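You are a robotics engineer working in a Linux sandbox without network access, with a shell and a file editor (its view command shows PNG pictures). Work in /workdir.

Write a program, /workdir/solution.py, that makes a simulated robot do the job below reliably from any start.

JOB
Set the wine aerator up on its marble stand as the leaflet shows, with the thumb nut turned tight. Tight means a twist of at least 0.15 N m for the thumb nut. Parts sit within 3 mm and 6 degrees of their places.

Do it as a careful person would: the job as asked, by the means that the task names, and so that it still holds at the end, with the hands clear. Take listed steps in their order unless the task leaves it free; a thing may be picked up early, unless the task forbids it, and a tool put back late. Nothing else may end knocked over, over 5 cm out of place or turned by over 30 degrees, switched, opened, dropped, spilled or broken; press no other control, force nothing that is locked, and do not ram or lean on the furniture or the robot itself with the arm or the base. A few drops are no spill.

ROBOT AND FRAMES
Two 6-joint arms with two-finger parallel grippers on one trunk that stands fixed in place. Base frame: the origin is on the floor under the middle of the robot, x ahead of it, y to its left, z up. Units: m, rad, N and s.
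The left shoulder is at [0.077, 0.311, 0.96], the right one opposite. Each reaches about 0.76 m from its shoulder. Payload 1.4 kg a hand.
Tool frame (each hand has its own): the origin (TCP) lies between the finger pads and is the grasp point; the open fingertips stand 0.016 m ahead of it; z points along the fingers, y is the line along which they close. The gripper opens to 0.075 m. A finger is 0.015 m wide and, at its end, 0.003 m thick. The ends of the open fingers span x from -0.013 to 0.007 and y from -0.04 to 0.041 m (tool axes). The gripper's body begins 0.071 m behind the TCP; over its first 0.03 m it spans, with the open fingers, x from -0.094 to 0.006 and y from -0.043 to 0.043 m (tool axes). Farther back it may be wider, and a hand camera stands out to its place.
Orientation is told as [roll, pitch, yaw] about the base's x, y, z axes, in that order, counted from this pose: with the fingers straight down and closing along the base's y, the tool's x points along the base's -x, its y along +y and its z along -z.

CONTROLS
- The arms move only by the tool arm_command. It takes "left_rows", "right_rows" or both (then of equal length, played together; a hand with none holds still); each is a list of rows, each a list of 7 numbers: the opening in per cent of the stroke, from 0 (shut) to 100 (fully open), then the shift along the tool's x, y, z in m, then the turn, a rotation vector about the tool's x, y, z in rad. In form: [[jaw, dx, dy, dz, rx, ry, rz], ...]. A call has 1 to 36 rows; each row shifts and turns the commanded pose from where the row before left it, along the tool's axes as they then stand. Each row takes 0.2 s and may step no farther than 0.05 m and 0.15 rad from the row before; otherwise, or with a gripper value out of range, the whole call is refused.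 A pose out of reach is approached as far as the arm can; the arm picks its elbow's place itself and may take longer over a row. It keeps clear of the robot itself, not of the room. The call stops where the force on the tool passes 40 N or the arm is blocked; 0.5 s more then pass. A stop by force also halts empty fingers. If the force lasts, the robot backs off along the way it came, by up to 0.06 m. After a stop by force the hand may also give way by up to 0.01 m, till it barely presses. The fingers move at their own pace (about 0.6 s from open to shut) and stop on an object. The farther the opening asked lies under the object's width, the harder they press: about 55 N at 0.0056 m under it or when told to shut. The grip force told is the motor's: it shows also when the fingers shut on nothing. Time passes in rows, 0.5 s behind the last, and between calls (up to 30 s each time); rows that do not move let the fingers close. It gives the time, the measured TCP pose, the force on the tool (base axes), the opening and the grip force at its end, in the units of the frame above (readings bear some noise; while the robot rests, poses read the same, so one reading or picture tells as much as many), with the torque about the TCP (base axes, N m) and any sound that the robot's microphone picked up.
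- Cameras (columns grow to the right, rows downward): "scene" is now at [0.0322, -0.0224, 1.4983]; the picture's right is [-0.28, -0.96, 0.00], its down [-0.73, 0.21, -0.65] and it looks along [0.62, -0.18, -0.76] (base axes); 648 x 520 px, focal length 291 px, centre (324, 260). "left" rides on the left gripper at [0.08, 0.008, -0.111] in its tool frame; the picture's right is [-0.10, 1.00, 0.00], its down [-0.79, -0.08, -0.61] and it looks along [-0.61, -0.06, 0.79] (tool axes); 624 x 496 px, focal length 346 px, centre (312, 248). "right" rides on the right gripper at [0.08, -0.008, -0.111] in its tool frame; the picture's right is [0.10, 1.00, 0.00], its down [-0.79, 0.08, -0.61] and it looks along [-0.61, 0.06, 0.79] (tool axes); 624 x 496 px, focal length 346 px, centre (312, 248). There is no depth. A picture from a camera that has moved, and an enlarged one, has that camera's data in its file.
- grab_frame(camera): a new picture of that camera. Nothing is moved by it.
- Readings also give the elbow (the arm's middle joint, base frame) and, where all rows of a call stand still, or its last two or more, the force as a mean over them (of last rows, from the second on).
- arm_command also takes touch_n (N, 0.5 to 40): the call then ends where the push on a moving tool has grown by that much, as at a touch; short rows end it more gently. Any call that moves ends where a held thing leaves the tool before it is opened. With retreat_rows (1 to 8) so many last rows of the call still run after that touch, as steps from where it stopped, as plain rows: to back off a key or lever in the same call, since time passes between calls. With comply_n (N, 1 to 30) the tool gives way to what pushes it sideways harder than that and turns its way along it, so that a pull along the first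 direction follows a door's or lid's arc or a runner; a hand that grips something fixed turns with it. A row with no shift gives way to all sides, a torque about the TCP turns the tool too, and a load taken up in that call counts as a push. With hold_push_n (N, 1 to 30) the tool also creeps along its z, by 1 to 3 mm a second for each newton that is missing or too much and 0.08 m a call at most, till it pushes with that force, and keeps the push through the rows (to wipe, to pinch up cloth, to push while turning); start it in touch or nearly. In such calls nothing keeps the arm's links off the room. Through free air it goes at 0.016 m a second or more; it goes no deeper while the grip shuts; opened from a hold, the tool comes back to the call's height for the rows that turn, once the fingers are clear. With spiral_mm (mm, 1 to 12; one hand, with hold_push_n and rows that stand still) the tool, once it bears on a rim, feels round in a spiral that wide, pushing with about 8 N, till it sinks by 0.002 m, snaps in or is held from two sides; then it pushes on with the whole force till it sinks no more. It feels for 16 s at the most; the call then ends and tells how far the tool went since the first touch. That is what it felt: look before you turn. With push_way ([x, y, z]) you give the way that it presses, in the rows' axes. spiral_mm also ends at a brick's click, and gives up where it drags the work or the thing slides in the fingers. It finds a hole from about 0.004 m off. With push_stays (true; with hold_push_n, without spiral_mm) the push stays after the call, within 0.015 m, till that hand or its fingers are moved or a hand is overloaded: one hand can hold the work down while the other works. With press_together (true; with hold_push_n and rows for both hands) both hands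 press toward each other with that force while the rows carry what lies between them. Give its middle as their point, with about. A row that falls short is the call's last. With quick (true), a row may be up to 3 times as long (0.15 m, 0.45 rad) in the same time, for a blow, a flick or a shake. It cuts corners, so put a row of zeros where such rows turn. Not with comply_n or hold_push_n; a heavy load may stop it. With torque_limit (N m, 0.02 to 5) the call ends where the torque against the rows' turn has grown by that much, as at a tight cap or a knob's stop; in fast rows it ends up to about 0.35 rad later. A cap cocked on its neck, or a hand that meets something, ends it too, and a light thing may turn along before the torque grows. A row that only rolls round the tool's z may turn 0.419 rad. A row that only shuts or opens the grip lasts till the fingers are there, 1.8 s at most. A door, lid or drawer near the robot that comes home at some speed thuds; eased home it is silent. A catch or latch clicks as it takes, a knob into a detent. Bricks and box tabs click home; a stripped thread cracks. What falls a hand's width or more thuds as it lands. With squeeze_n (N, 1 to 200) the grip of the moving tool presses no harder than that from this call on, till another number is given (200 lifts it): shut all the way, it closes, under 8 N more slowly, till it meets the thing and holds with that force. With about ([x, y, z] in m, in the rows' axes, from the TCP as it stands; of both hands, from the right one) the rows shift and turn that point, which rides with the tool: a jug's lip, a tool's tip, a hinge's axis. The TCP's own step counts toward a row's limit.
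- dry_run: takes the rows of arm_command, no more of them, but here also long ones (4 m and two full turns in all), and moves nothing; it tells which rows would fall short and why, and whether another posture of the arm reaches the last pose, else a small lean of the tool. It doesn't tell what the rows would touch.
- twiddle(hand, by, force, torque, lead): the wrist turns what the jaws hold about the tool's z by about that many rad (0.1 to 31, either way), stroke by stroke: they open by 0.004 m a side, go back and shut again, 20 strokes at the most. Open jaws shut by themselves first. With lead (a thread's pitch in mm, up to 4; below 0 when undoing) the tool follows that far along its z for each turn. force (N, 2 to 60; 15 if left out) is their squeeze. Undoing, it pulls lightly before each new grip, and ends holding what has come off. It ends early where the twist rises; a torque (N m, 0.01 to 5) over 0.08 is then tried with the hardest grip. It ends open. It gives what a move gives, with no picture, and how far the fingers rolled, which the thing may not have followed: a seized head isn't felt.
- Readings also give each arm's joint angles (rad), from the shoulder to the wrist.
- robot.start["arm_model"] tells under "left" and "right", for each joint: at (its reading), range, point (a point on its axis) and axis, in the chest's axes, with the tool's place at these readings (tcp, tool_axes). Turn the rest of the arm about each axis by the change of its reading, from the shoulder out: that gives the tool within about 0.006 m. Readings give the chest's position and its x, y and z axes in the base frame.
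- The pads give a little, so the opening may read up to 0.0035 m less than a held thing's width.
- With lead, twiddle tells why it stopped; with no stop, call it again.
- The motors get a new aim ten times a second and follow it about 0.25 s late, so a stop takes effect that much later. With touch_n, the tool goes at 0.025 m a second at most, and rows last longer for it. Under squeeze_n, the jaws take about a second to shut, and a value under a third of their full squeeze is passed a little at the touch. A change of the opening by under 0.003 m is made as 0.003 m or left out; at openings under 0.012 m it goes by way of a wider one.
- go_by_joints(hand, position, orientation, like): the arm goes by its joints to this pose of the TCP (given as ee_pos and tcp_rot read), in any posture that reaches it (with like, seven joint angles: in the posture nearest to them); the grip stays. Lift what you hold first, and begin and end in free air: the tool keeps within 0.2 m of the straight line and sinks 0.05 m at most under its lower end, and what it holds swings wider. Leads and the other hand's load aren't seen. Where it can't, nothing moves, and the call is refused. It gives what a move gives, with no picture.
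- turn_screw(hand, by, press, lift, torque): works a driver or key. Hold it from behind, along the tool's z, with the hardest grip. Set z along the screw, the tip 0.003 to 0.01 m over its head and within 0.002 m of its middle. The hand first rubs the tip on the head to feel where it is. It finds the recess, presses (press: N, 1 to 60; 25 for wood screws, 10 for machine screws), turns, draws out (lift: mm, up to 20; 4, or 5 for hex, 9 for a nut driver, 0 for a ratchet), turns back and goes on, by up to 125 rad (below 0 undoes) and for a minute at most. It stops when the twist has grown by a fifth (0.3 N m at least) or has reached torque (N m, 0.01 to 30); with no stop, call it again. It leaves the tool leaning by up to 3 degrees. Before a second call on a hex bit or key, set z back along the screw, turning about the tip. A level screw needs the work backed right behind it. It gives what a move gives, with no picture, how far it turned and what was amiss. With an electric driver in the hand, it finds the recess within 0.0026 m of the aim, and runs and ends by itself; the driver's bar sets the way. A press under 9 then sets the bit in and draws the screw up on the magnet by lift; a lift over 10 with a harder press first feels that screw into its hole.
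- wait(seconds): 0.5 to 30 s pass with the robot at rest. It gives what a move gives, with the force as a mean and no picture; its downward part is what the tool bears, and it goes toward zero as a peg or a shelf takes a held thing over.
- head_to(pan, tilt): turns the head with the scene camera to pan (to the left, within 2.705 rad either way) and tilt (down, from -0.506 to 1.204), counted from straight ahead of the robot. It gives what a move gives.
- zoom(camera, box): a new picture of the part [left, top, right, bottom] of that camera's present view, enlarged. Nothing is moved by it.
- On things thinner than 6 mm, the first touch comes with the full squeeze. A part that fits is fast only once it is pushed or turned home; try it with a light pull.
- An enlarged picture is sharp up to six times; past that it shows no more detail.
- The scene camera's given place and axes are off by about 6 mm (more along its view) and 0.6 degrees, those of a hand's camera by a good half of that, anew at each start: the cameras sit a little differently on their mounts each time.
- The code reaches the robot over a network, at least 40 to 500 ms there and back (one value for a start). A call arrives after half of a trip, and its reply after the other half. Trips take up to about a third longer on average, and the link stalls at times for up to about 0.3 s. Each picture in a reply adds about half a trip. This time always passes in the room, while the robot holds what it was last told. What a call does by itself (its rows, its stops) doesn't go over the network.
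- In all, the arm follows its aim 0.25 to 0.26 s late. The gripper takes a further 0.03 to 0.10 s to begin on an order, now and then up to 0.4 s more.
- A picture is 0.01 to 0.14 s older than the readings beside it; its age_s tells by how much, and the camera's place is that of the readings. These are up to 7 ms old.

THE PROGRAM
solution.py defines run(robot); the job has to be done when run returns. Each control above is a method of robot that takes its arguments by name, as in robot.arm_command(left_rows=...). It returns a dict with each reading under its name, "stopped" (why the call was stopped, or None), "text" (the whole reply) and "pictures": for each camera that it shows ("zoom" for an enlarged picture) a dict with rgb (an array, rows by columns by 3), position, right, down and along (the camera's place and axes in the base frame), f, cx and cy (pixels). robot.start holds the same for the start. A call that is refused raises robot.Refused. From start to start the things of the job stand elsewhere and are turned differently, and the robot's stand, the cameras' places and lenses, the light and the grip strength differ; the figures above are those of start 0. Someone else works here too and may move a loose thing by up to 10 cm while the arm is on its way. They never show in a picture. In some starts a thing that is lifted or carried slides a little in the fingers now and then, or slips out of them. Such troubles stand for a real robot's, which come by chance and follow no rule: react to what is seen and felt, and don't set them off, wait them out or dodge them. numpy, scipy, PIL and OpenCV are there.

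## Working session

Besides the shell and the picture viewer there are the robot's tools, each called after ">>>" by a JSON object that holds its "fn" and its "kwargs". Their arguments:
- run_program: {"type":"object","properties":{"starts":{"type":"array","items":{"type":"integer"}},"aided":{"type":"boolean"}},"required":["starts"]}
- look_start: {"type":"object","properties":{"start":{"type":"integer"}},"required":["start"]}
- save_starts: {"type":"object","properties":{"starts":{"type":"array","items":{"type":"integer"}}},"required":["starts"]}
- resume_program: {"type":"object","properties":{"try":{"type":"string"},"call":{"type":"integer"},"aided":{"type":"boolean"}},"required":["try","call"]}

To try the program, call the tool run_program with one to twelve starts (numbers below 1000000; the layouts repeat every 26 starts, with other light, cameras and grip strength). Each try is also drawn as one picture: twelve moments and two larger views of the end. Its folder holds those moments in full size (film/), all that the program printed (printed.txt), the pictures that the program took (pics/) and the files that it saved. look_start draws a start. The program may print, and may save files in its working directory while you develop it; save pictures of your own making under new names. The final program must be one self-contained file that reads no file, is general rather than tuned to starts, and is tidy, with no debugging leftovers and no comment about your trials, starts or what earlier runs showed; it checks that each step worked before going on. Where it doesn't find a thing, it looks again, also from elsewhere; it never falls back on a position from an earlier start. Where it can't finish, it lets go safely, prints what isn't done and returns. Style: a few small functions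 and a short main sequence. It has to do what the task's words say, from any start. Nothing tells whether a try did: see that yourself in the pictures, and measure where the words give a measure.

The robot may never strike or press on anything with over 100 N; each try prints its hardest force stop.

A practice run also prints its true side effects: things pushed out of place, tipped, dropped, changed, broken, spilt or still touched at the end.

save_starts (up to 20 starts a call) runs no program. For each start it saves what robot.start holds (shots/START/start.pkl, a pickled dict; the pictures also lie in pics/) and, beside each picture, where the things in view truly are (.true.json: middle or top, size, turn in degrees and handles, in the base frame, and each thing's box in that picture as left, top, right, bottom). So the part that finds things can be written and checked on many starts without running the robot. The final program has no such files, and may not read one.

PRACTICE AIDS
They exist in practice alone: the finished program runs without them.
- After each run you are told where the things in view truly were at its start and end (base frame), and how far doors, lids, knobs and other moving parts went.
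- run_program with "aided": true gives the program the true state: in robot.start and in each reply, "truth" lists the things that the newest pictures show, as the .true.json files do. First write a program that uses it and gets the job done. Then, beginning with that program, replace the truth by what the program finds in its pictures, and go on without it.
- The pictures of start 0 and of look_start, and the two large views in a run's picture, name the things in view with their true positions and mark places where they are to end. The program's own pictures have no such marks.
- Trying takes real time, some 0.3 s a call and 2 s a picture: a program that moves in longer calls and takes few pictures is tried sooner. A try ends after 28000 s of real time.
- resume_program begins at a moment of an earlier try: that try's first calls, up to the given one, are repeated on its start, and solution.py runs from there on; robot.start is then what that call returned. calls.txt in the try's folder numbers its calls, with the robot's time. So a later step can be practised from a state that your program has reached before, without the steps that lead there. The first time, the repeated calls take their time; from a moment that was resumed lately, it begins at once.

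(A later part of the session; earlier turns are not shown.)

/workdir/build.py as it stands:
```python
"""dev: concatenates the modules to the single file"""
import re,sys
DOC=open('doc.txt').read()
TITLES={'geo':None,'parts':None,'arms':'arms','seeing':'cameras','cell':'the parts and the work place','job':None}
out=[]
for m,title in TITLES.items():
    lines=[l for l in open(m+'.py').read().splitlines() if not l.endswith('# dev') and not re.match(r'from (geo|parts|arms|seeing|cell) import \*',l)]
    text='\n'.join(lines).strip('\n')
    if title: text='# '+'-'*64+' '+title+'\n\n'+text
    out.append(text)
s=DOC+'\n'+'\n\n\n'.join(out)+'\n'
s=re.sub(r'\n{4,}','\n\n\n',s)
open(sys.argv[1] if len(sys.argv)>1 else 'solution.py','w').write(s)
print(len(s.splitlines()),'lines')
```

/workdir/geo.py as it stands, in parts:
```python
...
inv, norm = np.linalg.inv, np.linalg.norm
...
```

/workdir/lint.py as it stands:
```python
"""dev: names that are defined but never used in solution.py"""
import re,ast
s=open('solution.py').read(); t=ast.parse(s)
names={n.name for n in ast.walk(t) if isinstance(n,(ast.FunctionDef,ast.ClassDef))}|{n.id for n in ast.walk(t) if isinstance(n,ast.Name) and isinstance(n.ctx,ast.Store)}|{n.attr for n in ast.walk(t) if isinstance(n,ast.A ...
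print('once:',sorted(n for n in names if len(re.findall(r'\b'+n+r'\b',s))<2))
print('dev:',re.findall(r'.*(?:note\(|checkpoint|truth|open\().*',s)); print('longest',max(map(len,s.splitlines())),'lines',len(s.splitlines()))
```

```bash
cd /workdir && cat cell.py
```

```text
from seeing import *

TABLE_HEIGHT = 0.77
PAD = np.array([-0.002, 0, 0.006])
YAWS = np.radians(np.arange(0, 360, 15))
# The fingers' tilts from a part's axis, for taking it when it stands, lies on its side or is upside down.
STANDING, LYING, INVERTED = (15, 25, 33, 40, 47, 54, 62), (72, 85, 100, -85, -70, -55, -40), (140, 147, -140, -130)
ALL_ROUND = spin(np.radians(np.arange(0, 360, 8)))


def lifted(pose, height):
    return frame(np.multiply.outer(height, UP)) @ pose


def backed(pose, length=0.055):
    return pose @ frame(np.multiply.outer(-length, UP))


def grasps(yaws, tilts, heights):
    """Tool poses with the pads on the z axis, by yaw and by kind."""
    yaw, tilt, height = (grid.reshape(len(yaws), -1) for grid in np.meshgrid(yaws, tilts, heights, indexing='ij'))
    return lifted(frame(R=pointing(yaw, tilt)) @ frame(-PAD), height)


class Part(Thing):
    """A part with its place on a base, the heights at which it halts over and in its seat, its grips, and the tilts at
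    which it may be found and set down (mm, N and degrees)."""

    ROCKS = (0, 0.15)

    def __init__(self, name, shape, base, place, over, inside, width, heights, squeeze=30,
                 tilts=STANDING, found=(0,), laid=(0,)):
        super().__init__(name, shape)
        self.base, self.place = base, frame(np.divide(place, 1000))
        self.over, self.inside = np.divide(over, 1000), np.divide(inside, 1000)
        self.width, self.opening, self.squeeze = width / 1000, min(width / 1000 + 0.022, STROKE), squeeze
        self.round, self.rise, self.thread = shape is not RING_ARM, max(self.over[0] + 0.011, 0.03), self.inside[-1]
        self.least = 0.5 if self.round else 0.62
        self.grasps = grasps(YAWS if self.round else YAWS[::6], np.radians(tilts), np.divide(heights, 1000))
        self.rests, self.lays = ([shape.resting(tilt) for tilt in np.radians(some)] for some in (found, laid))

    @property
    def home(self):
        return self.base.pose @ self.place

    @property
    def mounted(self):
        return self.parent is self.base

    def play(self, shift, twist):
        if isinstance(self.parent, Hand):
            tool = self.parent.pose
            return Play(tool[:3, 3], shift * np.array([1, .5, 1]), twist * np.array([.3, 1, .3]), tool[:3, :3])
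        if self.mounted:
            return Play(self.pose[:3, 3], shift * np.array([.3, .3, 1]), twist)
        return Play(self.middle, shift * np.array([1, 1, .5]), twist)

    def attitudes(self):
        if not self.round:
            return ALL_ROUND @ self.rests[0]
        tilts = (0.4,) if self.rests[1:] else (0.35, 0.7)
        leaning = (turned @ self.shape.resting(tilt) for tilt in tilts for turned in spin(YAWS[::3]))
        return [*self.rests[::2], *leaning, *(turned @ lying for lying in self.rests[1:2] for turned in ALL_ROUND)]

    def spun(self, pose):
        """A pose, turned about the part's axis to come nearest to its present one if it is round."""
        return pose @ spin(angle(UP, np.eye(3)[0], (inv(pose) @ self.pose)[:3, 0])) if self.round else pose


def block(name, x, y, z, parent=None, turned=np.eye(4)):
    """A box to keep out of, by its bounds in mm."""
    shape = Shape(sweep([(0, 0), (0, 1)], half=(1, 1), sides=4))
    shape.blocks = np.array([[0, np.ptp(x) / 2, np.ptp(y) / 2, 0, *z]]) / 1000
    return Thing(name, shape, parent, turned @ frame((np.mean(x) / 1000, np.mean(y) / 1000, 0)))


class Cell:
    """The robot's head and hands, and all that is known of the things on the table."""

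    def __init__(self, robot):
        self.head, self.hands = Head(robot), [Hand(robot, side) for side in ('left', 'right')]
        self.board, self.stand, self.holder = Thing('board', BOARD), Thing('stand', STAND), Thing('holder', HOLDER)
        self.cup = Part('drip cup', CUP, self.stand, (25, 0, 20), [9], [0], 57, [20.3])
        self.ring_arm = Part('ring arm', RING_ARM, self.stand, (-50, 0, 190), [35, 23], [13, 0], 26, [16.2, 23.2], 50)
        self.nut = Part('thumb nut', NUT, self.stand, (-50, 0, 210), [15], [7], 28, [16.7, 19.7],
                        tilts=STANDING + LYING, found=(0, 82), laid=(0, 82))
        self.aerator = Part('aerator', AERATOR, self.ring_arm, (75, 0, -52), [64, 24], [11, 0], 52.6, [78.7],
                            tilts=STANDING + LYING + INVERTED, found=(0, 71, 180), laid=(71, 92))
        self.sieve = Part('sieve', SIEVE, self.aerator, (0, 0, 86), [18], [8, 0], 53, [28.2])
        self.parts = [self.cup, self.ring_arm, self.nut, self.aerator, self.sieve]
        self.threaded = self.tight = False
        self.brink = block('brink', (-900, 900), (-900, -140), (-500, 900), self.board)
        self.room = [block('table', (-900, 900), (-900, 900), (-500, -9), self.board),
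                     block('leaflet', (-900, 900), (0, 900), (-100, 600), self.board,
                           frame((0, 0.105, -0.009), turn((-0.62, 0, 0)))),
                     block('shelf', (-900, 900), (280, 900), (0, 1200), self.board),
                     block('trunk', (-300, 165), (-430, 430), (0, 855)),
                     *(block('shoulder', (-50, 110), (y - 75, y + 75), (0, 985)) for y in (-311, 311))]

    @property
    def seen(self):
        return [thing for thing in (self.board, self.stand, self.holder, *self.parts) if thing.local is not None]

    @property
    def missing(self):
        return [part for part in self.parts if part.local is None]

    @property
    def last(self):
        return next((part for part in self.parts[::-1] if part.mounted), None)

    @property
    def next(self):
        return next((part for part in self.parts if not part.mounted), None)

    @property
    def setbacks(self):
        return len(self.hands[0].misses)

    def other(self, hand):
        return self.hands[hand is self.hands[0]]

    def obstacles(self, hand, *but):
        return [thing for thing in (*self.seen, *self.room, self.other(hand))
                if thing is not hand.load and thing not in but]


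# ---------------------------------------------------------------- finding things

def waiting_pose(cell, hand):
    """Where a hand is out of the head's view of the work: at rest, or with a load over the board's end."""
    if not hand.load:
        return hand.rest
    ends = cell.board.pose @ frame([(x, 0, 0.12) for x in (-0.27, 0.27)])
    poses = ends[np.argmin(norm(ends[:, :3, 3] - hand.rest[:3, 3], axis=1))] @ spin(YAWS) @ inv(hand.load.local)
    q = hand.joints(poses)
    room = hand.clearances(q, hand.gap, cell.obstacles(hand), True).min(0).clip(None, 0.03)
    return poses[np.argmax(100 * room + 10 * hand.arm.slack(q).clip(None, 0.3) - abs(q[:, 4] - np.pi / 2))]


def park(cell):
    for hand in cell.hands:
        if norm(offset(hand.pose, goal := waiting_pose(cell, hand))) > 0.1:
            unknown = [block('work', (380, 900), (-900, 900), (0, 1050)), cell.other(hand)]
            hand.travel(goal, unknown if cell.board.local is None else cell.obstacles(hand), cell.brink)


def vantages(cell, hand, point):
    """The free poses, from the easiest on, in which a hand's camera looks down on a point."""
    poses = frame(point + 0.19 * UP, pointing(YAWS, np.radians(30)))
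    poses[:, :2, 3] -= 0.17 * unit(poses[:, :2, 2])
    q = hand.joints(poses)
    room, slack = hand.clearances(q, hand.gap, cell.obstacles(hand)).min(0), hand.arm.slack(q)
    order = np.argsort(abs(q[:, 4] - np.pi / 2) - 20 * room.clip(None, 0.05) - 5 * slack.clip(None, 0.2))
    return [poses[k] for k in order if room[k] > 0.015 and slack[k] > 0.02]


def calibrate(cell, hand):
    """Shows the stand to a hand's camera, to learn how the arm and the camera differ from what they tell."""
    for pose in vantages(cell, hand, cell.stand.pose[:3, 3])[:3]:
        hand.travel(pose, cell.obstacles(hand))
        view = shoot(hand)
        look = Look(cell, hand, view, {cell.stand: Look.STILL})
        look.seek()
        look.fit()
        mount, fingers = Play(view.guess[:3, 3], (.0015, .0015, .004), .004, view.guess[:3, :3]), look.grippers[hand][:2]
        view.plays.append(mount)
        search([view], fingers, mount, look.scene)
        if not look.fit(*fingers):
            hand.mount, hand.calibrated = inv(hand.pose) @ mount.motion() @ view.guess, True
            return look.accept()
    raise Mishap('the hand camera does not see the stand')


def go_to(cell, hand, pose):
    """Takes a hand to a pose at the work, with the other hand out of its way."""
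    if norm(offset(cell.other(hand).pose, cell.other(hand).rest)) > 0.1:
        park(cell)
    if not hand.calibrated:
        calibrate(cell, hand)
    hand.travel(pose, cell.obstacles(hand))


def region(spot, half, height):
    return carry(spot, [(x * half[0], y * half[1], z) for x in (-1, 1) for y in (-1, 1) for z in (0, height)])


def find_stand(cell):
    """Searches the table for the stand: straight ahead, and then to either side."""
    for pan in (0., -0.6, 0.6):
        cell.head.aim(pan, 0.95)
        spot = spin(pan) @ frame((0.47, 0, TABLE_HEIGHT))
        view = shoot(cell.head, region(spot, (.25, .35), .03))
        seen, pose = best_fit(cell.stand, sightings(view, STAND, ALL_ROUND, spot, (.22, .3)), [])
        note('found stand', seen, pose)  # dev
        if seen > 0.5:
            cell.stand.put(pose)
            return examine(cell, cell.head, {cell.stand: (0.003, 0.03)})
    raise Mishap('the stand is not to be seen')


def survey(cell):
    """Finds the stand and the board under it, and sets the head's camera by them."""
    find_stand(cell)
    spot, yaws = frame(cell.stand.pose[:3, 3]), spin(np.radians(np.arange(-180, 0, 2)))
    view = shoot(cell.head, region(spot, (.25, .3), 0))
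    seen, pose = best_fit(cell.board, sightings(view, BOARD, yaws, spot, (.15, .15)), [cell.stand])
    note('found board', seen, pose)  # dev
    if seen < 0.5:
        raise Mishap('the board is not to be seen')
    cell.board.put(pose)
    cell.holder.put(pose @ HOLDER_ON_BOARD, cell.board)
    examine(cell, cell.head, {cell.board: (0.003, 0.01), cell.stand: (0.003, 0.02)})
    cell.head.unsure = 0


def in_the_open(cell, part, view, found):
    """Those sightings of a part in a view that lie neither in nor wholly behind another thing."""
    poses, others = np.array([pose for *_, pose in found]), [other for other in cell.seen if other is not cell.board]
    solid = [other for other in others if (part, other) != (cell.aerator, cell.holder)]
    inside = np.min([other.distance(carry(poses, part.shape.middle)) for other in solid], 0) < 0.002
    points = carry(poses, part.shape.points[::len(part.shape.points) // 12])
    behind = hidden(view, points.reshape(-1, 3), others).reshape(len(poses), -1).mean(1) > 0.7
    return [f for f, covered in zip(found, inside | behind) if not covered]


def find_parts(cell, eye, spots, half, sure):
    """Searches round some spots, in enlarged pictures, for the missing parts, and takes the surest finds first."""
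    views = [shoot(eye, region(spot, np.add(half, (.035, .01)), .04)) for spot in spots if cell.missing]
    found = {part: {view: sightings(view, part.shape, part.attitudes(), spot, half) for view, spot in zip(views, spots)}
             for part in cell.missing}
    while cell.missing:
        fits = {part: best_fit(part, [f for item in found[part].items() for f in in_the_open(cell, part, *item)], cell.seen)
                for part in cell.missing}
        surest = max(fits, key=lambda part: (fits[part][0] > sure) * fits[part][0] * part.shape.span)
        note('found', surest.name, *fits[surest])  # dev
        if fits[surest][0] <= sure:
            return
        surest.put(fits[surest][1])


def scout(cell):
    """Searches the board with the hands' cameras for what the head does not see."""
    for x, hand in product((0.17, -0.17, 0), cell.hands):
        spot = cell.board.pose @ frame((x, 0, 0))
        for pose in RNG.permutation(vantages(cell, hand, spot[:3, 3])[:9])[:2]:
            if cell.missing:
                go_to(cell, hand, pose)
                with suppress(Mishap):
                    examine(cell, hand, {cell.board: Look.STILL})
                find_parts(cell, hand, [spot], (.1, .11), 0.7)


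def check_seat(part):
    """Makes sure that a part, as just measured, sits in its place; gives the height at which it stands over it."""
    off = offset(part.spun(part.home), part.pose)
    note('  seat', part.name, off)  # dev
    seated = norm(off[:2]) < 0.003 and -0.004 < off[2] < part.thread + 0.004 and norm(off[3:]) < 0.1
    part.put(part.pose, part.base if seated else None)
    if not seated:
        raise Mishap(f'the {part.name} does not sit in its place')
    height = np.clip(off[2], 0, 1.3 * part.thread)
    part.local = lifted(part.place, height) if part.round else frame(part.place[:3, 3], part.local[:3, :3])
    return height


def review(cell, part):
    """Measures a loose part, or the one last placed, anew from the head, and forgets it if it is not there."""
    try:
        examine(cell, cell.head, {part: (0.003, 0.03)})
    except Mishap:
        part.parent = part.local = None
        return
    if part in (cell.last, cell.next):
        with suppress(Mishap):
            check_seat(part)


def take_stock(cell):
    """Checks from the head where everything is, and searches for what has gone or has twice been hard to take."""
    park(cell)
    if cell.board.local is None:
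        survey(cell)
    try:
        examine(cell, cell.head, {cell.stand: (0.003, 0.03)})
    except Mishap:
        find_stand(cell)
    if any(hand.load for hand in cell.hands):
        return
    afresh = cell.setbacks % 3 == 2
    for part in cell.seen[3:]:
        if afresh and part is cell.next and part.middle[2] < cell.stand.middle[2]:
            part.local = None
        elif part.parent is None or part is cell.last and not (part is cell.nut and cell.threaded):
            review(cell, part)
    on_table = [cell.board.pose @ frame((x, -0.03, 0)) for x in (-.285, -.095, .095, .285)]
    for spots, half in (on_table, (.1, .15)), ([lifted(cell.stand.pose, 0.02)], (.08, .052)):
        find_parts(cell, cell.head, spots, half, 0.7 if afresh else 0.57)
    if (part := cell.next) in cell.missing:
        part.put(part.home, part.base)
        review(cell, part)
    scout(cell)
```

```bash
cd /workdir && export OPENBLAS_NUM_THREADS=1 && (time python t7.py 0:21 2>&1 | tail -30) ; python build.py && python lint.py; wc -l solution.py
```

```text
0 ok cup:r1.1/33 arm:l0.5/47 nut:l0.7/47 stroke:l25 aer:r0.4/47 sie:r0.5/47 18s
1 ok cup:l1.3/25 arm:l0.5/40 nut:r1.8/47 stroke:l27 aer:r0.3/47 sie:r0.6/47 22s
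2 ok cup:r1.2/25 arm:l0.9/33 nut:r0.7/33 stroke:l27 aer:r0.5/47 sie:r0.5/40 24s
3 ok cup:r1.2/40 arm:l1.7/33R arm:l0.8/47 nut:r0.7/47 stroke:l23 aer:r0.3/47 sie:r0.5/40 23s
4 ok cup:r1.1/40 arm:r0.4/47 nut:l0.7/47 stroke:l23 aer:r0.8/54 sie:r0.5/47 14s
5 ok cup:r1.2/33 arm:l0.5/47 nut:l1.5/47 stroke:l25 aer:r0.3/47 sie:r0.5/47 20s
6 ok cup:l1.4/15 arm:l0.7/25 nut:r0.8/47 stroke:l27 aer:l0.3/40 sie:r0.8/54 22s
7 ok cup:l1.2/40 arm:l0.6/47 nut:l0.8/47 stroke:l23 aer:r0.6/54 sie:r0.8/54 16s
8 ok cup:r1.3/25 arm:r0.5/33 nut:l0.7/47 stroke:l25 aer:r0.6/47 sie:r0.4/47 21s
9 ok cup:l1.1/40 arm:l0.5/47 nut:l0.7/40 stroke:l25 aer:r0.3/47 sie:r0.7/47 16s
10 ok cup:l1.1/25 arm:l0.5/40 nut:l0.7/33 stroke:l27 aer:r0.3/47 sie:l0.5/40 24s
11 ok cup:r2.9/25 arm:l1.8/33R arm:l0.9/25 nut:r0.8/40 stroke:l27 aer:l0.4/40 sie:r0.5/47 28s
12 ok cup:r1.1/33 arm:l0.5/47 nut:l0.8/40 stroke:l25 aer:r0.3/47 sie:r0.5/47 19s
13 ok cup:r1.3/47 arm:l0.5/40 nut:l0.8/40 stroke:l25 aer:r0.3/47 sie:r0.7/47 20s
14 ok cup:r1.3/40 arm:l0.6/47 nut:l0.7/47 stroke:l23 aer:r1.1/62 sie:l1.1/62 20s
15 ok cup:r1.2/25 arm:l0.7/33 nut:l0.7/33 stroke:l27 aer:r0.5/40 sie:r0.5/47 21s
16 ok cup:r1.1/33 arm:l0.5/47 nut:l0.8/47 stroke:l25 aer:r0.4/47 sie:r0.6/47 21s
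17 ok cup:l1.3/25 arm:l0.5/40 nut:l1.2/47 stroke:l27 aer:r0.3/47 sie:r0.6/47 22s
18 ok cup:l1.0/33 arm:l1.4/25R arm:l0.7/47 nut:l0.8/47 stroke:l23 aer:r0.3/47 sie:r0.4/47 21s
19 ok cup:r1.1/40 arm:l1.8/15R arm:r0.9/47 nut:l2.6/-85R nut:l1.2/62 stroke:l27 aer:l0.7/47 sie:l0.6/33 29s
20 ok cup:r2.0/15 arm:l0.6/25 nut:r0.7/47 stroke:l27 aer:l0.5/47 sie:r0.5/47 21s
1443 lines
once: []
dev: ['def in_the_open(cell, part, view, found):', '        fits = {part: best_fit(part, [f for item in found[part].items() for f in in_the_open(cell, part, *item)], cell.seen)']
longest 131 lines 1443
1443 solution.py
real	3m44.609s
user	6m18.097s
sys	0m58.159s
```

```bash
cd /workdir && cat t10.py | head -50; cat stub.py
```

```text
"""dev: offline planning with a part lying on its side at random"""
import t7,sys
from t7 import *
def one(n):
    c=true_cell(n%21); g=np.random.default_rng(n); p=getattr(c,sys.argv[1]); B=c.board.pose; loc=carry(inv(B),p.middle)[:2]
    for q in c.parts[:c.parts.index(p)]: q.put(q.home,q.base)
    c.tight=c.nut.mounted; p.local=None
    for k in range(5000):
        xy=loc+g.normal(size=2)*.06; T=B@frame([*xy,0])@spin(g.uniform(0,7))@p.rests[int(sys.argv[3])]; h=carry(T,p.shape.hull)
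        if (abs(xy)<[.25,.1]).all() and all(o.distance(h).min()>.001 and p.shape.distance(carry(inv(T),o.hull)).min()>.001 for o in c.seen[1:]): break
    p.put(T); u=job.undone; t7.undone=lambda c:[s for s in u(c) if s[0]=='place the '+p.name]
    return f"{n} {(xy*1000).round()} {np.degrees(np.arctan2(*(inv(B)@T)[1::-1,2])):.0f} {play(c)} {' '.join(LOG)[:150]}"
if __name__=='__main__':
    from multiprocessing import Pool
    for r in Pool(2).imap(one,range(*map(int,sys.argv[2].split(':')))): print(r,flush=True)
import sys; sys.path.insert(0,'/workdir')
import job, harness, traceback
def run(robot):
    robot=harness.Rec(robot); harness.install(job,robot)
    try: job.run(robot)
    except Exception: harness.note(traceback.format_exc()); print(traceback.format_exc()[-300:])
```

```bash
cd /workdir && mkdir -p old/v45 && cp geo.py parts.py arms.py seeing.py cell.py job.py solution.py old/v45/ && grep -n "note(\|checkpoint\|truth\|open(" solution.py | head
```

```text
1015:def in_the_open(cell, part, view, found):
1031:        fits = {part: best_fit(part, [f for item in found[part].items() for f in in_the_open(cell, part, *item)], cell.seen)
```

>>> {"fn": "run_program", "kwargs": {"starts": [164,168,169,170,171,172,173,174,175,176,177,178], "aided": false}}

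```text
start 164: the program ran to its end; ended at 655 s after 365 calls; force stops 0; side effects: none; picture: runs/052_start164/film.png
truly, at the start (base frame, m): marble aerator stand middle [0.49, -0.06, 0.88], turned -45.0 degrees; drip cup middle [0.331, -0.036, 0.778], turned -45.0 degrees; ring arm middle [0.373, 0.071, 0.779], turned -45.0 degrees; wine aerator middle [0.471, -0.193, 0.819], turned -83.0 degrees; sediment sieve middle [0.575, -0.308, 0.781], turned 120.0 degrees; thumb nut middle [0.367, -0.089, 0.778], turned 38.0 degrees; black work board middle [0.459, -0.085, 0.796], turned -45.0 degrees; record brush middle [0.417, 0.276, 0.771], turned -53.0 degrees; aerator leaflet middle [0.628, 0.048, 0.893], turned -45.0 degrees; coaster middle [0.318, 0.375, 0.763], turned -35.0 degrees; bottle stopper middle [0.58, 0.389, 1.009], turned -57.0 degrees
truly, at the end (base frame, m): marble aerator stand middle [0.492, -0.061, 0.88], turned -44.0 degrees; drip cup middle [0.509, -0.078, 0.798], turned -89.0 degrees; ring arm middle [0.488, -0.058, 0.969], turned -45.0 degrees; wine aerator middle [0.51, -0.079, 0.957], turned -96.0 degrees; sediment sieve middle [0.51, -0.079, 1.005], turned 135.0 degrees; thumb nut middle [0.456, -0.026, 0.988], turned 26.0 degrees; coaster middle [0.318, 0.375, 0.763], turned -35.0 degrees; coaster middle [0.233, 0.46, 0.763], turned -45.0 degrees; bottle stopper middle [0.491, 0.47, 1.073], turned -35.0 degrees; record brush middle [0.417, 0.276, 0.771], turned -53.0 degrees; whisky bottle middle [0.491, 0.47, 0.943], turned -35.0 degrees; bottle stopper middle [0.58, 0.389, 1.009], turned -57.0 degrees; whisky bottle middle [0.58, 0.389, 0.911], turned -57.0 degrees; black work board middle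 [0.459, -0.085, 0.796], turned -45.0 degrees; record player middle [0.382, 0.704, 0.858], turned -45.0 degrees; turntable platter middle [0.361, 0.747, 0.891], turned to -0.0 degrees (shut 0.0, open 360.0)
truly, parts that move: middle table drawer slides from 0 (shut) to 330 (open) mm: 0 at the start, 0 to 0 on the way, 0 at the end; power and volume knob turns from 0 (shut) to 240 (open) degrees: -0 at the start, -0 to -0 on the way, -0 at the end; pickup head turns from -9 (shut) to 2 (open) degrees: -4.1 at the start, -4.1 to -4.1 on the way, -4.1 at the end; turntable platter turns from 0 (shut) to 360 (open) degrees: -0 at the start, -0 to -0 on the way, -0 at the end

start 168: the program ran to its end; ended at 608 s after 429 calls; force stops 0; side effects: none; picture: runs/052_start168/film.png
truly, at the start (base frame, m): marble aerator stand middle [0.508, -0.005, 0.88], turned -90.0 degrees; drip cup middle [0.388, 0.016, 0.778], turned -87.0 degrees; ring arm middle [0.518, 0.17, 0.779], turned -90.0 degrees; wine aerator middle [0.533, -0.233, 0.819], turned 173.0 degrees; sediment sieve middle [0.447, -0.216, 0.781], turned -96.0 degrees; thumb nut middle [0.408, 0.142, 0.778], turned -176.0 degrees
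truly, at the end (base frame, m): marble aerator stand middle [0.51, -0.006, 0.88], turned -91.0 degrees; drip cup middle [0.51, -0.03, 0.798], turned -59.0 degrees; ring arm middle [0.51, -0.001, 0.969], turned -91.0 degrees; wine aerator middle [0.509, -0.031, 0.957], turned -123.0 degrees; sediment sieve middle [0.508, -0.032, 1.005], turned -107.0 degrees; thumb nut middle [0.51, 0.044, 0.988], turned -176.0 degrees
truly, parts that move: middle table drawer slides from 0 (shut) to 330 (open) mm: 0 at the start, 0 to 0 on the way, 0 at the end; left table drawer slides from 0 (shut) to 330 (open) mm: 0 at the start, 0 to 0 on the way, 0 at the end; right table drawer slides from 0 (shut) to 330 (open) mm: 0 at the start, 0 to 0 on the way, 0 at the end
A step failed: stopped in row 4 (left hand): the held thing left the tool; the commanded pose is now the measured one
A step failed: stopped in row 7 (right hand): the held thing left the tool; the commanded pose is now the measured one

start 169: the program ran to its end; ended at 610 s after 395 calls; force stops 0; side effects: none; picture: runs/052_start169/film.png
truly, at the start (base frame, m): marble aerator stand middle [0.503, 0.034, 0.88], turned -89.0 degrees; drip cup middle [0.406, 0.163, 0.778], turned -89.0 degrees; ring arm middle [0.51, 0.209, 0.779], turned -89.0 degrees; wine aerator middle [0.39, 0.044, 0.819], turned -111.0 degrees; sediment sieve middle [0.485, -0.217, 0.779], turned 52.0 degrees; thumb nut middle [0.41, 0.243, 0.778], turned -89.0 degrees; black work board middle [0.463, 0.039, 0.796], turned -89.0 degrees
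truly, at the end (base frame, m): marble aerator stand middle [0.504, 0.033, 0.88], turned -90.0 degrees; drip cup middle [0.503, 0.008, 0.798], turned -15.0 degrees; ring arm middle [0.504, 0.038, 0.969], turned -90.0 degrees; wine aerator middle [0.504, 0.009, 0.957], turned -133.0 degrees; sediment sieve middle [0.504, 0.009, 1.005], turned 135.0 degrees; thumb nut middle [0.504, 0.083, 0.988], turned -103.0 degrees; black work board middle [0.463, 0.038, 0.796], turned -89.0 degrees
truly, parts that move: middle table drawer slides from 0 (shut) to 330 (open) mm: 0 at the start, 0 to 0 on the way, 0 at the end; left table drawer slides from 0 (shut) to 330 (open) mm: 0 at the start, 0 to 0 on the way, 0 at the end; right table drawer slides from 0 (shut) to 330 (open) mm: 0 at the start, 0 to 0 on the way, 0 at the end
A step failed: stopped in row 1 (right hand): the held thing left the tool; the commanded pose is now the measured one

start 170: the program ran to its end; ended at 701 s after 427 calls; force stops 0; side effects: none; picture: runs/052_start170/film.png
truly, at the start (base frame, m): marble aerator stand middle [0.575, 0.002, 0.88], turned -45.0 degrees; drip cup middle [0.446, -0.013, 0.778], turned -66.0 degrees; ring arm middle [0.458, 0.133, 0.779], turned -45.0 degrees; wine aerator middle [0.607, -0.15, 0.822], turned -45.0 degrees; sediment sieve middle [0.506, -0.135, 0.779], turned 127.0 degrees; thumb nut middle [0.415, 0.048, 0.778], turned 134.0 degrees; record brush middle [0.488, 0.347, 0.771], turned -53.0 degrees; black work board middle [0.543, -0.022, 0.796], turned -45.0 degrees; coaster middle [0.389, 0.446, 0.763], turned -35.0 degrees; aerator leaflet middle [0.698, 0.119, 0.893], turned -45.0 degrees; coaster middle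 [0.304, 0.53, 0.763], turned -45.0 degrees
truly, at the end (base frame, m): marble aerator stand middle [0.576, 0.001, 0.88], turned -45.0 degrees; drip cup middle [0.594, -0.016, 0.798], turned -66.0 degrees; ring arm middle [0.572, 0.005, 0.969], turned -46.0 degrees; wine aerator middle [0.594, -0.016, 0.957], turned -31.0 degrees; sediment sieve middle [0.595, -0.016, 1.005], turned -174.0 degrees; thumb nut middle [0.541, 0.037, 0.988], turned 102.0 degrees; coaster middle [0.389, 0.446, 0.763], turned -35.0 degrees; coaster middle [0.304, 0.53, 0.763], turned -45.0 degrees; record brush middle [0.488, 0.347, 0.771], turned -53.0 degrees; bottle stopper middle [0.562, 0.541, 1.073], turned -35.0 degrees; whisky bottle middle [0.562, 0.541, 0.943], turned -35.0 degrees; bottle stopper middle [0.65, 0.46, 1.009], turned -57.0 degrees
truly, parts that move: middle table drawer slides from 0 (shut) to 330 (open) mm: 0 at the start, 0 to 0 on the way, 0 at the end; power and volume knob turns from 0 (shut) to 240 (open) degrees: -0 at the start, -0 to -0 on the way, -0 at the end; speed knob turns from 0 (shut) to 60 (open) degrees: 60 at the start, 60 to 60 on the way, 60 at the end
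A step failed: the drip cup has caught on its seat

start 171: the program ran to its end; ended at 685 s after 386 calls; force stops 0; side effects: none; picture: runs/052_start171/film.png
truly, at the start (base frame, m): marble aerator stand middle [0.451, -0.009, 0.88], turned -26.0 degrees; drip cup middle [0.412, 0.134, 0.778], turned 56.0 degrees; ring arm middle [0.518, 0.17, 0.779], turned -90.0 degrees; wine aerator middle [0.417, -0.225, 0.819], turned -133.0 degrees; sediment sieve middle [0.508, -0.205, 0.781], turned -90.0 degrees; thumb nut middle [0.418, 0.205, 0.778], turned -90.0 degrees
truly, at the end (base frame, m): marble aerator stand middle [0.452, -0.012, 0.88], turned -25.0 degrees; drip cup middle [0.474, -0.023, 0.798], turned 76.0 degrees; ring arm middle [0.447, -0.01, 0.969], turned -25.0 degrees; wine aerator middle [0.474, -0.022, 0.957], turned -114.0 degrees; sediment sieve middle [0.474, -0.022, 1.005], turned -146.0 degrees; thumb nut middle [0.406, 0.009, 0.988], turned -129.0 degrees
truly, parts that move: middle table drawer slides from 0 (shut) to 330 (open) mm: 0 at the start, 0 to 0 on the way, 0 at the end; left table drawer slides from 0 (shut) to 330 (open) mm: 0 at the start, 0 to 0 on the way, 0 at the end; right table drawer slides from 0 (shut) to 330 (open) mm: 0 at the start, 0 to 0 on the way, 0 at the end
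A step failed: the aerator is not where it was

start 172: the program ran to its end; ended at 613 s after 366 calls; force stops 0; side effects: none; picture: runs/052_start172/film.png
truly, at the start (base frame, m): marble aerator stand middle [0.508, -0.005, 0.88], turned -90.0 degrees; drip cup middle [0.389, 0.016, 0.778], turned 44.0 degrees; ring arm middle [0.518, 0.17, 0.779], turned -90.0 degrees; wine aerator middle [0.381, -0.166, 0.819], turned 148.0 degrees; sediment sieve middle [0.51, -0.168, 0.781], turned 39.0 degrees; thumb nut middle [0.458, 0.218, 0.778], turned -63.0 degrees; black work board middle [0.468, 0.0, 0.796], turned -90.0 degrees; aerator leaflet middle [0.678, -0.01, 0.893], turned -90.0 degrees
truly, at the end (base frame, m): marble aerator stand middle [0.51, -0.006, 0.88], turned -91.0 degrees; drip cup middle [0.51, -0.03, 0.798], turned 73.0 degrees; ring arm middle [0.51, -0.001, 0.969], turned -91.0 degrees; wine aerator middle [0.51, -0.031, 0.957], turned 164.0 degrees; sediment sieve middle [0.51, -0.031, 1.005], turned -22.0 degrees; thumb nut middle [0.51, 0.044, 0.988], turned -77.0 degrees
truly, parts that move: middle table drawer slides from 0 (shut) to 330 (open) mm: 0 at the start, 0 to 0 on the way, 0 at the end; left table drawer slides from 0 (shut) to 330 (open) mm: 0 at the start, 0 to 0 on the way, 0 at the end; right table drawer slides from 0 (shut) to 330 (open) mm: 0 at the start, 0 to 0 on the way, 0 at the end

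start 173: the program ran to its end; ended at 585 s after 357 calls; force stops 0; side effects: none; picture: runs/052_start173/film.png
truly, at the start (base frame, m): marble aerator stand middle [0.458, 0.045, 0.88], turned -90.0 degrees; drip cup middle [0.353, 0.095, 0.778], turned 65.0 degrees; ring arm middle [0.468, 0.22, 0.779], turned -90.0 degrees; wine aerator middle [0.428, -0.082, 0.819], turned -180.0 degrees; sediment sieve middle [0.461, -0.211, 0.778], turned 129.0 degrees; thumb nut middle [0.374, -0.012, 0.778], turned -25.0 degrees; black work board middle [0.418, 0.05, 0.796], turned -90.0 degrees; aerator leaflet middle [0.628, 0.04, 0.893], turned -90.0 degrees; tumbler middle [0.63, -0.46, 0.806], turned -90.0 degrees; dip dish middle [0.62, -0.31, 0.78], turned -90.0 degrees; right table drawer middle [0.513, -0.537, 0.639], slid to 0.0 (shut 0.0, open 0.33)
truly, at the end (base frame, m): marble aerator stand middle [0.46, 0.044, 0.88], turned -91.0 degrees; drip cup middle [0.46, 0.019, 0.798], turned 99.0 degrees; ring arm middle [0.46, 0.05, 0.969], turned -91.0 degrees; wine aerator middle [0.46, 0.02, 0.957], turned -167.0 degrees; sediment sieve middle [0.46, 0.021, 1.005], turned -172.0 degrees; thumb nut middle [0.46, 0.094, 0.988], turned -24.0 degrees; black work board middle [0.419, 0.05, 0.796], turned -90.0 degrees; dip dish middle [0.62, -0.31, 0.78], turned -90.0 degrees
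truly, parts that move: right table drawer slides from 0 (shut) to 330 (open) mm: 0 at the start, 0 to 0 on the way, 0 at the end; middle table drawer slides from 0 (shut) to 330 (open) mm: 0 at the start, 0 to 0 on the way, 0 at the end; left table drawer slides from 0 (shut) to 330 (open) mm: 0 at the start, 0 to 0 on the way, 0 at the end

start 174: the program ran to its end; ended at 846 s after 476 calls; force stops 0; side effects: none; picture: runs/052_start174/film.png
truly, at the start (base frame, m): marble aerator stand middle [0.504, 0.052, 0.88], turned -179.0 degrees; drip cup middle [0.487, 0.187, 0.778], turned -40.0 degrees; ring arm middle [0.568, 0.22, 0.779], turned -90.0 degrees; wine aerator middle [0.551, -0.067, 0.819], turned -42.0 degrees; sediment sieve middle [0.541, -0.191, 0.781], turned 93.0 degrees; thumb nut middle [0.468, 0.255, 0.778], turned -90.0 degrees
truly, at the end (base frame, m): marble aerator stand middle [0.508, 0.051, 0.88], turned -180.0 degrees; drip cup middle [0.484, 0.051, 0.798], turned -41.0 degrees; ring arm middle [0.513, 0.051, 0.969], turned -180.0 degrees; wine aerator middle [0.484, 0.05, 0.957], turned -28.0 degrees; sediment sieve middle [0.485, 0.051, 1.005], turned 121.0 degrees; thumb nut middle [0.558, 0.051, 0.988], turned -119.0 degrees
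truly, parts that move: middle table drawer slides from 0 (shut) to 330 (open) mm: 0 at the start, 0 to 0 on the way, 0 at the end; right table drawer slides from 0 (shut) to 330 (open) mm: 0 at the start, 0 to 0 on the way, 0 at the end
A step failed: the ring arm does not go in

start 175: the program ran to its end; ended at 655 s after 400 calls; force stops 0; side effects: none; picture: runs/052_start175/film.png
truly, at the start (base frame, m): marble aerator stand middle [0.433, 0.144, 0.88], turned -45.0 degrees; drip cup middle [0.274, 0.168, 0.778], turned -45.0 degrees; ring arm middle [0.318, 0.29, 0.779], turned 145.0 degrees; wine aerator middle [0.53, 0.054, 0.819], turned -91.0 degrees; sediment sieve middle [0.358, 0.075, 0.781], turned 113.0 degrees; thumb nut middle [0.258, 0.091, 0.773], turned 125.0 degrees; record brush middle [0.346, 0.488, 0.771], turned -53.0 degrees; black work board middle [0.402, 0.119, 0.796], turned -45.0 degrees; aerator leaflet middle [0.557, 0.26, 0.893], turned -45.0 degrees; coaster middle [0.247, 0.587, 0.763], turned -35.0 degrees; whisky bottle middle [0.509, 0.601, 0.911], turned -57.0 degrees; bottle stopper middle [0.421, 0.682, 1.073], turned -35.0 degrees; whisky bottle middle [0.421, 0.682, 0.943], turned -35.0 degrees; screw cap middle [0.663, 0.343, 0.975], turned 135.0 degrees; screw cap middle [0.657, 0.337, 1.127], turned 135.0 degrees; booklet middle [0.663, 0.491, 0.855], turned 45.0 degrees
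truly, at the end (base frame, m): marble aerator stand middle [0.434, 0.144, 0.88], turned -45.0 degrees; drip cup middle [0.452, 0.127, 0.798], turned -75.0 degrees; ring arm middle [0.43, 0.147, 0.969], turned -45.0 degrees; wine aerator middle [0.451, 0.126, 0.957], turned -135.0 degrees; sediment sieve middle [0.45, 0.126, 1.005], turned 52.0 degrees; thumb nut middle [0.399, 0.179, 0.988], turned -152.0 degrees; record brush middle [0.346, 0.488, 0.771], turned -53.0 degrees; coaster middle [0.247, 0.587, 0.763], turned -35.0 degrees; black work board middle [0.402, 0.119, 0.796], turned -45.0 degrees; aerator leaflet middle [0.557, 0.26, 0.893], turned -45.0 degrees; whisky bottle middle [0.509, 0.601, 0.911], turned -57.0 degrees; coaster middle [0.163, 0.672, 0.763], turned -45.0 degrees; screw cap middle [0.663, 0.343, 0.975], turned 135.0 degrees; screw cap middle [0.657, 0.337, 1.127], turned 135.0 degrees
truly, parts that move: middle table drawer slides from 0 (shut) to 330 (open) mm: 0 at the start, 0 to 0 on the way, 0 at the end
A step failed: the ring arm is not where it was

start 176: the program ran to its end; ended at 600 s after 355 calls; force stops 0; side effects: none; picture: runs/052_start176/film.png
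truly, at the start (base frame, m): marble aerator stand middle [0.458, 0.037, 0.88], turned -45.0 degrees; drip cup middle [0.314, 0.021, 0.778], turned -139.0 degrees; ring arm middle [0.342, 0.168, 0.779], turned -45.0 degrees; wine aerator middle [0.386, -0.035, 0.819], turned -123.0 degrees; sediment sieve middle [0.613, -0.129, 0.781], turned 172.0 degrees; thumb nut middle [0.246, 0.121, 0.778], turned -45.0 degrees; black work board middle [0.427, 0.012, 0.796], turned -45.0 degrees; record brush middle [0.382, 0.382, 0.771], turned -53.0 degrees; aerator leaflet middle [0.592, 0.154, 0.893], turned -45.0 degrees; coaster middle [0.283, 0.481, 0.763], turned -35.0 degrees; screw cap middle [0.692, 0.231, 1.127], turned 135.0 degrees; whisky bottle middle [0.544, 0.495, 0.911], turned -57.0 degrees; middle table drawer middle [0.504, 0.08, 0.639], slid to 0.0 (shut 0.0, open 0.33); bottle stopper middle [0.456, 0.576, 1.073], turned -35.0 degrees; whisky bottle middle [0.456, 0.576, 0.943], turned -35.0 degrees
truly, at the end (base frame, m): marble aerator stand middle [0.461, 0.035, 0.88], turned -45.0 degrees; drip cup middle [0.478, 0.017, 0.798], turned 161.0 degrees; ring arm middle [0.457, 0.038, 0.969], turned -46.0 degrees; wine aerator middle [0.477, 0.016, 0.957], turned -138.0 degrees; sediment sieve middle [0.477, 0.016, 1.005], turned 172.0 degrees; thumb nut middle [0.425, 0.07, 0.988], turned -103.0 degrees; record brush middle [0.382, 0.382, 0.771], turned -53.0 degrees; coaster middle [0.283, 0.481, 0.763], turned -35.0 degrees; bottle stopper middle [0.456, 0.576, 1.073], turned -35.0 degrees; coaster middle [0.198, 0.566, 0.763], turned -45.0 degrees; whisky bottle middle [0.456, 0.576, 0.943], turned -35.0 degrees; bottle stopper middle [0.544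, 0.495, 1.009], turned -57.0 degrees; whisky bottle middle [0.544, 0.495, 0.911], turned -57.0 degrees; aerator leaflet middle [0.592, 0.154, 0.893], turned -45.0 degrees
truly, parts that move: middle table drawer slides from 0 (shut) to 330 (open) mm: 0 at the start, 0 to 0 on the way, 0 at the end

start 177: the program ran to its end; ended at 788 s after 442 calls; force stops 0; side effects: none; picture: runs/052_start177/film.png
truly, at the start (base frame, m): marble aerator stand middle [0.558, 0.045, 0.88], turned -90.0 degrees; drip cup middle [0.463, 0.175, 0.778], turned -90.0 degrees; ring arm middle [0.568, 0.22, 0.779], turned -90.0 degrees; wine aerator middle [0.423, 0.023, 0.819], turned 75.0 degrees; sediment sieve middle [0.549, -0.21, 0.778], turned -122.0 degrees; thumb nut middle [0.44, 0.097, 0.778], turned -158.0 degrees; black work board middle [0.518, 0.05, 0.796], turned -90.0 degrees; aerator leaflet middle [0.728, 0.04, 0.893], turned -90.0 degrees
truly, at the end (base frame, m): marble aerator stand middle [0.559, 0.045, 0.88], turned -91.0 degrees; drip cup middle [0.558, 0.02, 0.798], turned -46.0 degrees; ring arm middle [0.559, 0.05, 0.969], turned -91.0 degrees; wine aerator middle [0.558, 0.02, 0.957], turned 74.0 degrees; sediment sieve middle [0.557, 0.021, 1.005], turned -65.0 degrees; thumb nut middle [0.559, 0.095, 0.988], turned -179.0 degrees
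truly, parts that move: middle table drawer slides from 0 (shut) to 330 (open) mm: 0 at the start, 0 to 0 on the way, 0 at the end; right table drawer slides from 0 (shut) to 330 (open) mm: 0 at the start, 0 to 0 on the way, 0 at the end
A step failed: stopped in row 1 (left hand): the held thing left the tool; the commanded pose is now the measured one
A step failed: stopped in row 8 (left hand): the held thing left the tool; the commanded pose is now the measured one

start 178: the program ran to its end; ended at 661 s after 403 calls; force stops 0; side effects: none; picture: runs/052_start178/film.png
truly, at the start (base frame, m): marble aerator stand middle [0.383, 0.107, 0.88], turned 144.0 degrees; drip cup middle [0.297, 0.037, 0.778], turned 133.0 degrees; ring arm middle [0.281, 0.239, 0.779], turned -45.0 degrees; wine aerator middle [0.462, -0.126, 0.819], turned 10.0 degrees; sediment sieve middle [0.38, -0.064, 0.781], turned 58.0 degrees; thumb nut middle [0.216, 0.134, 0.778], turned 114.0 degrees; aerator leaflet middle [0.522, 0.225, 0.893], turned -45.0 degrees; black work board middle [0.366, 0.083, 0.796], turned -45.0 degrees; record brush middle [0.311, 0.453, 0.771], turned -53.0 degrees; screw cap middle [0.628, 0.308, 0.975], turned 135.0 degrees; screw cap middle [0.622, 0.302, 1.127], turned 135.0 degrees; whisky bottle middle [0.474, 0.566, 0.911], turned -57.0 degrees; coaster middle [0.212, 0.552, 0.763], turned -35.0 degrees; whisky bottle middle [0.385, 0.647, 0.943], turned -35.0 degrees; foil capsule middle [0.698, 0.27, 1.051], turned 135.0 degrees; booklet middle [0.623, 0.469, 0.855], turned 45.0 degrees
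truly, at the end (base frame, m): marble aerator stand middle [0.385, 0.105, 0.88], turned 143.0 degrees; drip cup middle [0.365, 0.121, 0.798], turned 126.0 degrees; ring arm middle [0.39, 0.103, 0.969], turned 142.0 degrees; wine aerator middle [0.366, 0.12, 0.957], turned 15.0 degrees; sediment sieve middle [0.366, 0.12, 1.005], turned 79.0 degrees; thumb nut middle [0.425, 0.075, 0.988], turned 3.0 degrees; record brush middle [0.311, 0.453, 0.771], turned -53.0 degrees; coaster middle [0.212, 0.552, 0.763], turned -35.0 degrees; aerator leaflet middle [0.522, 0.225, 0.893], turned -45.0 degrees; whisky bottle middle [0.474, 0.566, 0.911], turned -57.0 degrees; whisky bottle middle [0.385, 0.647, 0.943], turned -35.0 degrees; black work board middle [0.367, 0.083, 0.796], turned -45.0 degrees; screw cap middle [0.628, 0.308, 0.975], turned 135.0 degrees; screw cap middle [0.622, 0.302, 1.127], turned 135.0 degrees; coaster middle [0.127, 0.636, 0.763], turned -45.0 degrees; booklet middle [0.623, 0.469, 0.855], turned 45.0 degrees
truly, parts that move: middle table drawer slides from 0 (shut) to 330 (open) mm: 0 at the start, 0 to 0 on the way, 0 at the end; power and volume knob turns from 0 (shut) to 240 (open) degrees: -0 at the start, -0 to -0 on the way, -0 at the end
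A step failed: the thumb nut has caught on its seat
```

```bash
cd /workdir && ls runs/052_start168 runs/052_start168/film && cat > t24.py <<'E'
import numpy as np
D={164:((.492,-.061),-44,(.509,-.078),(.488,-.058),-45,(.51,-.079),(.51,-.079),(.456,-.026)),
168:((.51,-.006),-91,(.51,-.03),(.51,-.001),-91,(.509,-.031),(.508,-.032),(.51,.044)),
169:((.504,.033),-90,(.503,.008),(.504,.038),-90,(.504,.009),(.504,.009),(.504,.083)),
170:((.576,.001),-45,(.594,-.016),(.572,.005),-46,(.594,-.016),(.595,-.016),(.541,.037)),
171:((.452,-.012),-25,(.474,-.023),(.447,-.01),-25,(.474,-.022),(.474,-.022),(.406,.009)),
172:((.51,-.006),-91,(.51,-.03),(.51,-.001),-91,(.51,-.031),(.51,-.031),(.51,.044)),
173:((.46,.044),-91,(.46,.019),(.46,.05),-91,(.46,.02),(.46,.021),(.46,.094)),
174:((.508,.051),-180,(.484,.051),(.513,.051),-180,(.484,.05),(.485,.051),(.558,.051)),
175:((.434,.144),-45,(.452,.127),(.43,.147),-45,(.451,.126),(.45,.126),(.399,.179)),
176:((.461,.035),-45,(.478,.017),(.457,.038),-46,(.477,.016),(.477,.016),(.425,.07)),
177:((.559,.045),-91,(.558,.02),(.559,.05),-91,(.558,.02),(.557,.021),(.559,.095)),
178:((.385,.105),143,(.365,.121),(.39,.103),142,(.366,.12),(.366,.12),(.425,.075))}
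for n,(s,a,cup,arm,b,aer,sie,nut) in D.items():
    u=np.array([np.cos(np.radians(a)),np.sin(np.radians(a))]); f=lambda p,d:np.linalg.norm(np.array(p)-s-u*d/1000)*1000
    print(n,'mm off: cup %.1f arm %.1f (%d deg) nut %.1f aerator %.1f sieve %.1f'%(f(cup,25),f(arm,-5),b-a,f(nut,-50),f(aer,25),f(sie,25)))
E
python t24.py; for n in 164 168 169 170 171 172 173 174 175 176 177 178; do echo $n $(grep -c "Not done" runs/052_start$n/printed.txt) $(grep -c torque runs/052_start$n/calls.txt); done; tail -5 runs/052_start168/calls.txt
```

```text
runs/052_start168:
calls.txt
film
film.png
pics
printed.txt
solution.py

runs/052_start168/film:
00_0s.png
01_45s.png
02_67s.png
03_90s.png
04_118s.png
05_148s.png
06_204s.png
07_256s.png
08_321s.png
09_400s.png
10_506s.png
11_608s.png
164 mm off: cup 1.0 arm 0.6 (-1 deg) nut 0.3 aerator 0.6 sieve 0.6
168 mm off: cup 1.1 arm 0.1 (0 deg) nut 0.9 aerator 0.6 sieve 1.9
169 mm off: cup 1.0 arm 0.0 (0 deg) nut 0.0 aerator 1.0 sieve 1.0
170 mm off: cup 0.8 arm 0.7 (-1 deg) nut 0.7 aerator 0.8 sieve 1.5
171 mm off: cup 0.8 arm 0.5 (0 deg) nut 0.7 aerator 0.9 sieve 0.9
172 mm off: cup 1.1 arm 0.1 (0 deg) nut 0.9 aerator 0.4 sieve 0.4
173 mm off: cup 0.4 arm 1.0 (0 deg) nut 0.9 aerator 1.1 sieve 2.0
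174 mm off: cup 1.0 arm 0.0 (0 deg) nut 0.0 aerator 1.4 sieve 2.0
175 mm off: cup 0.8 arm 0.7 (0 deg) nut 0.5 aerator 0.8 sieve 1.7
176 mm off: cup 0.8 arm 0.7 (-1 deg) nut 0.7 aerator 2.1 sieve 2.1
177 mm off: cup 0.6 arm 0.1 (0 deg) nut 0.9 aerator 0.6 sieve 1.9
178 mm off: cup 1.0 arm 1.4 (-1 deg) nut 0.1 aerator 1.0 sieve 1.0
164 0 0
168 0 0
169 0 0
170 0 0
171 0 0
172 0 0
173 0 0
174 0 0
175 0 0
176 0 0
177 0 0
178 0 0
425 603.7 s arm_command
426 603.8 s zoom
427 607.6 s arm_command
428 607.7 s zoom
429 608.3 s zoom
```

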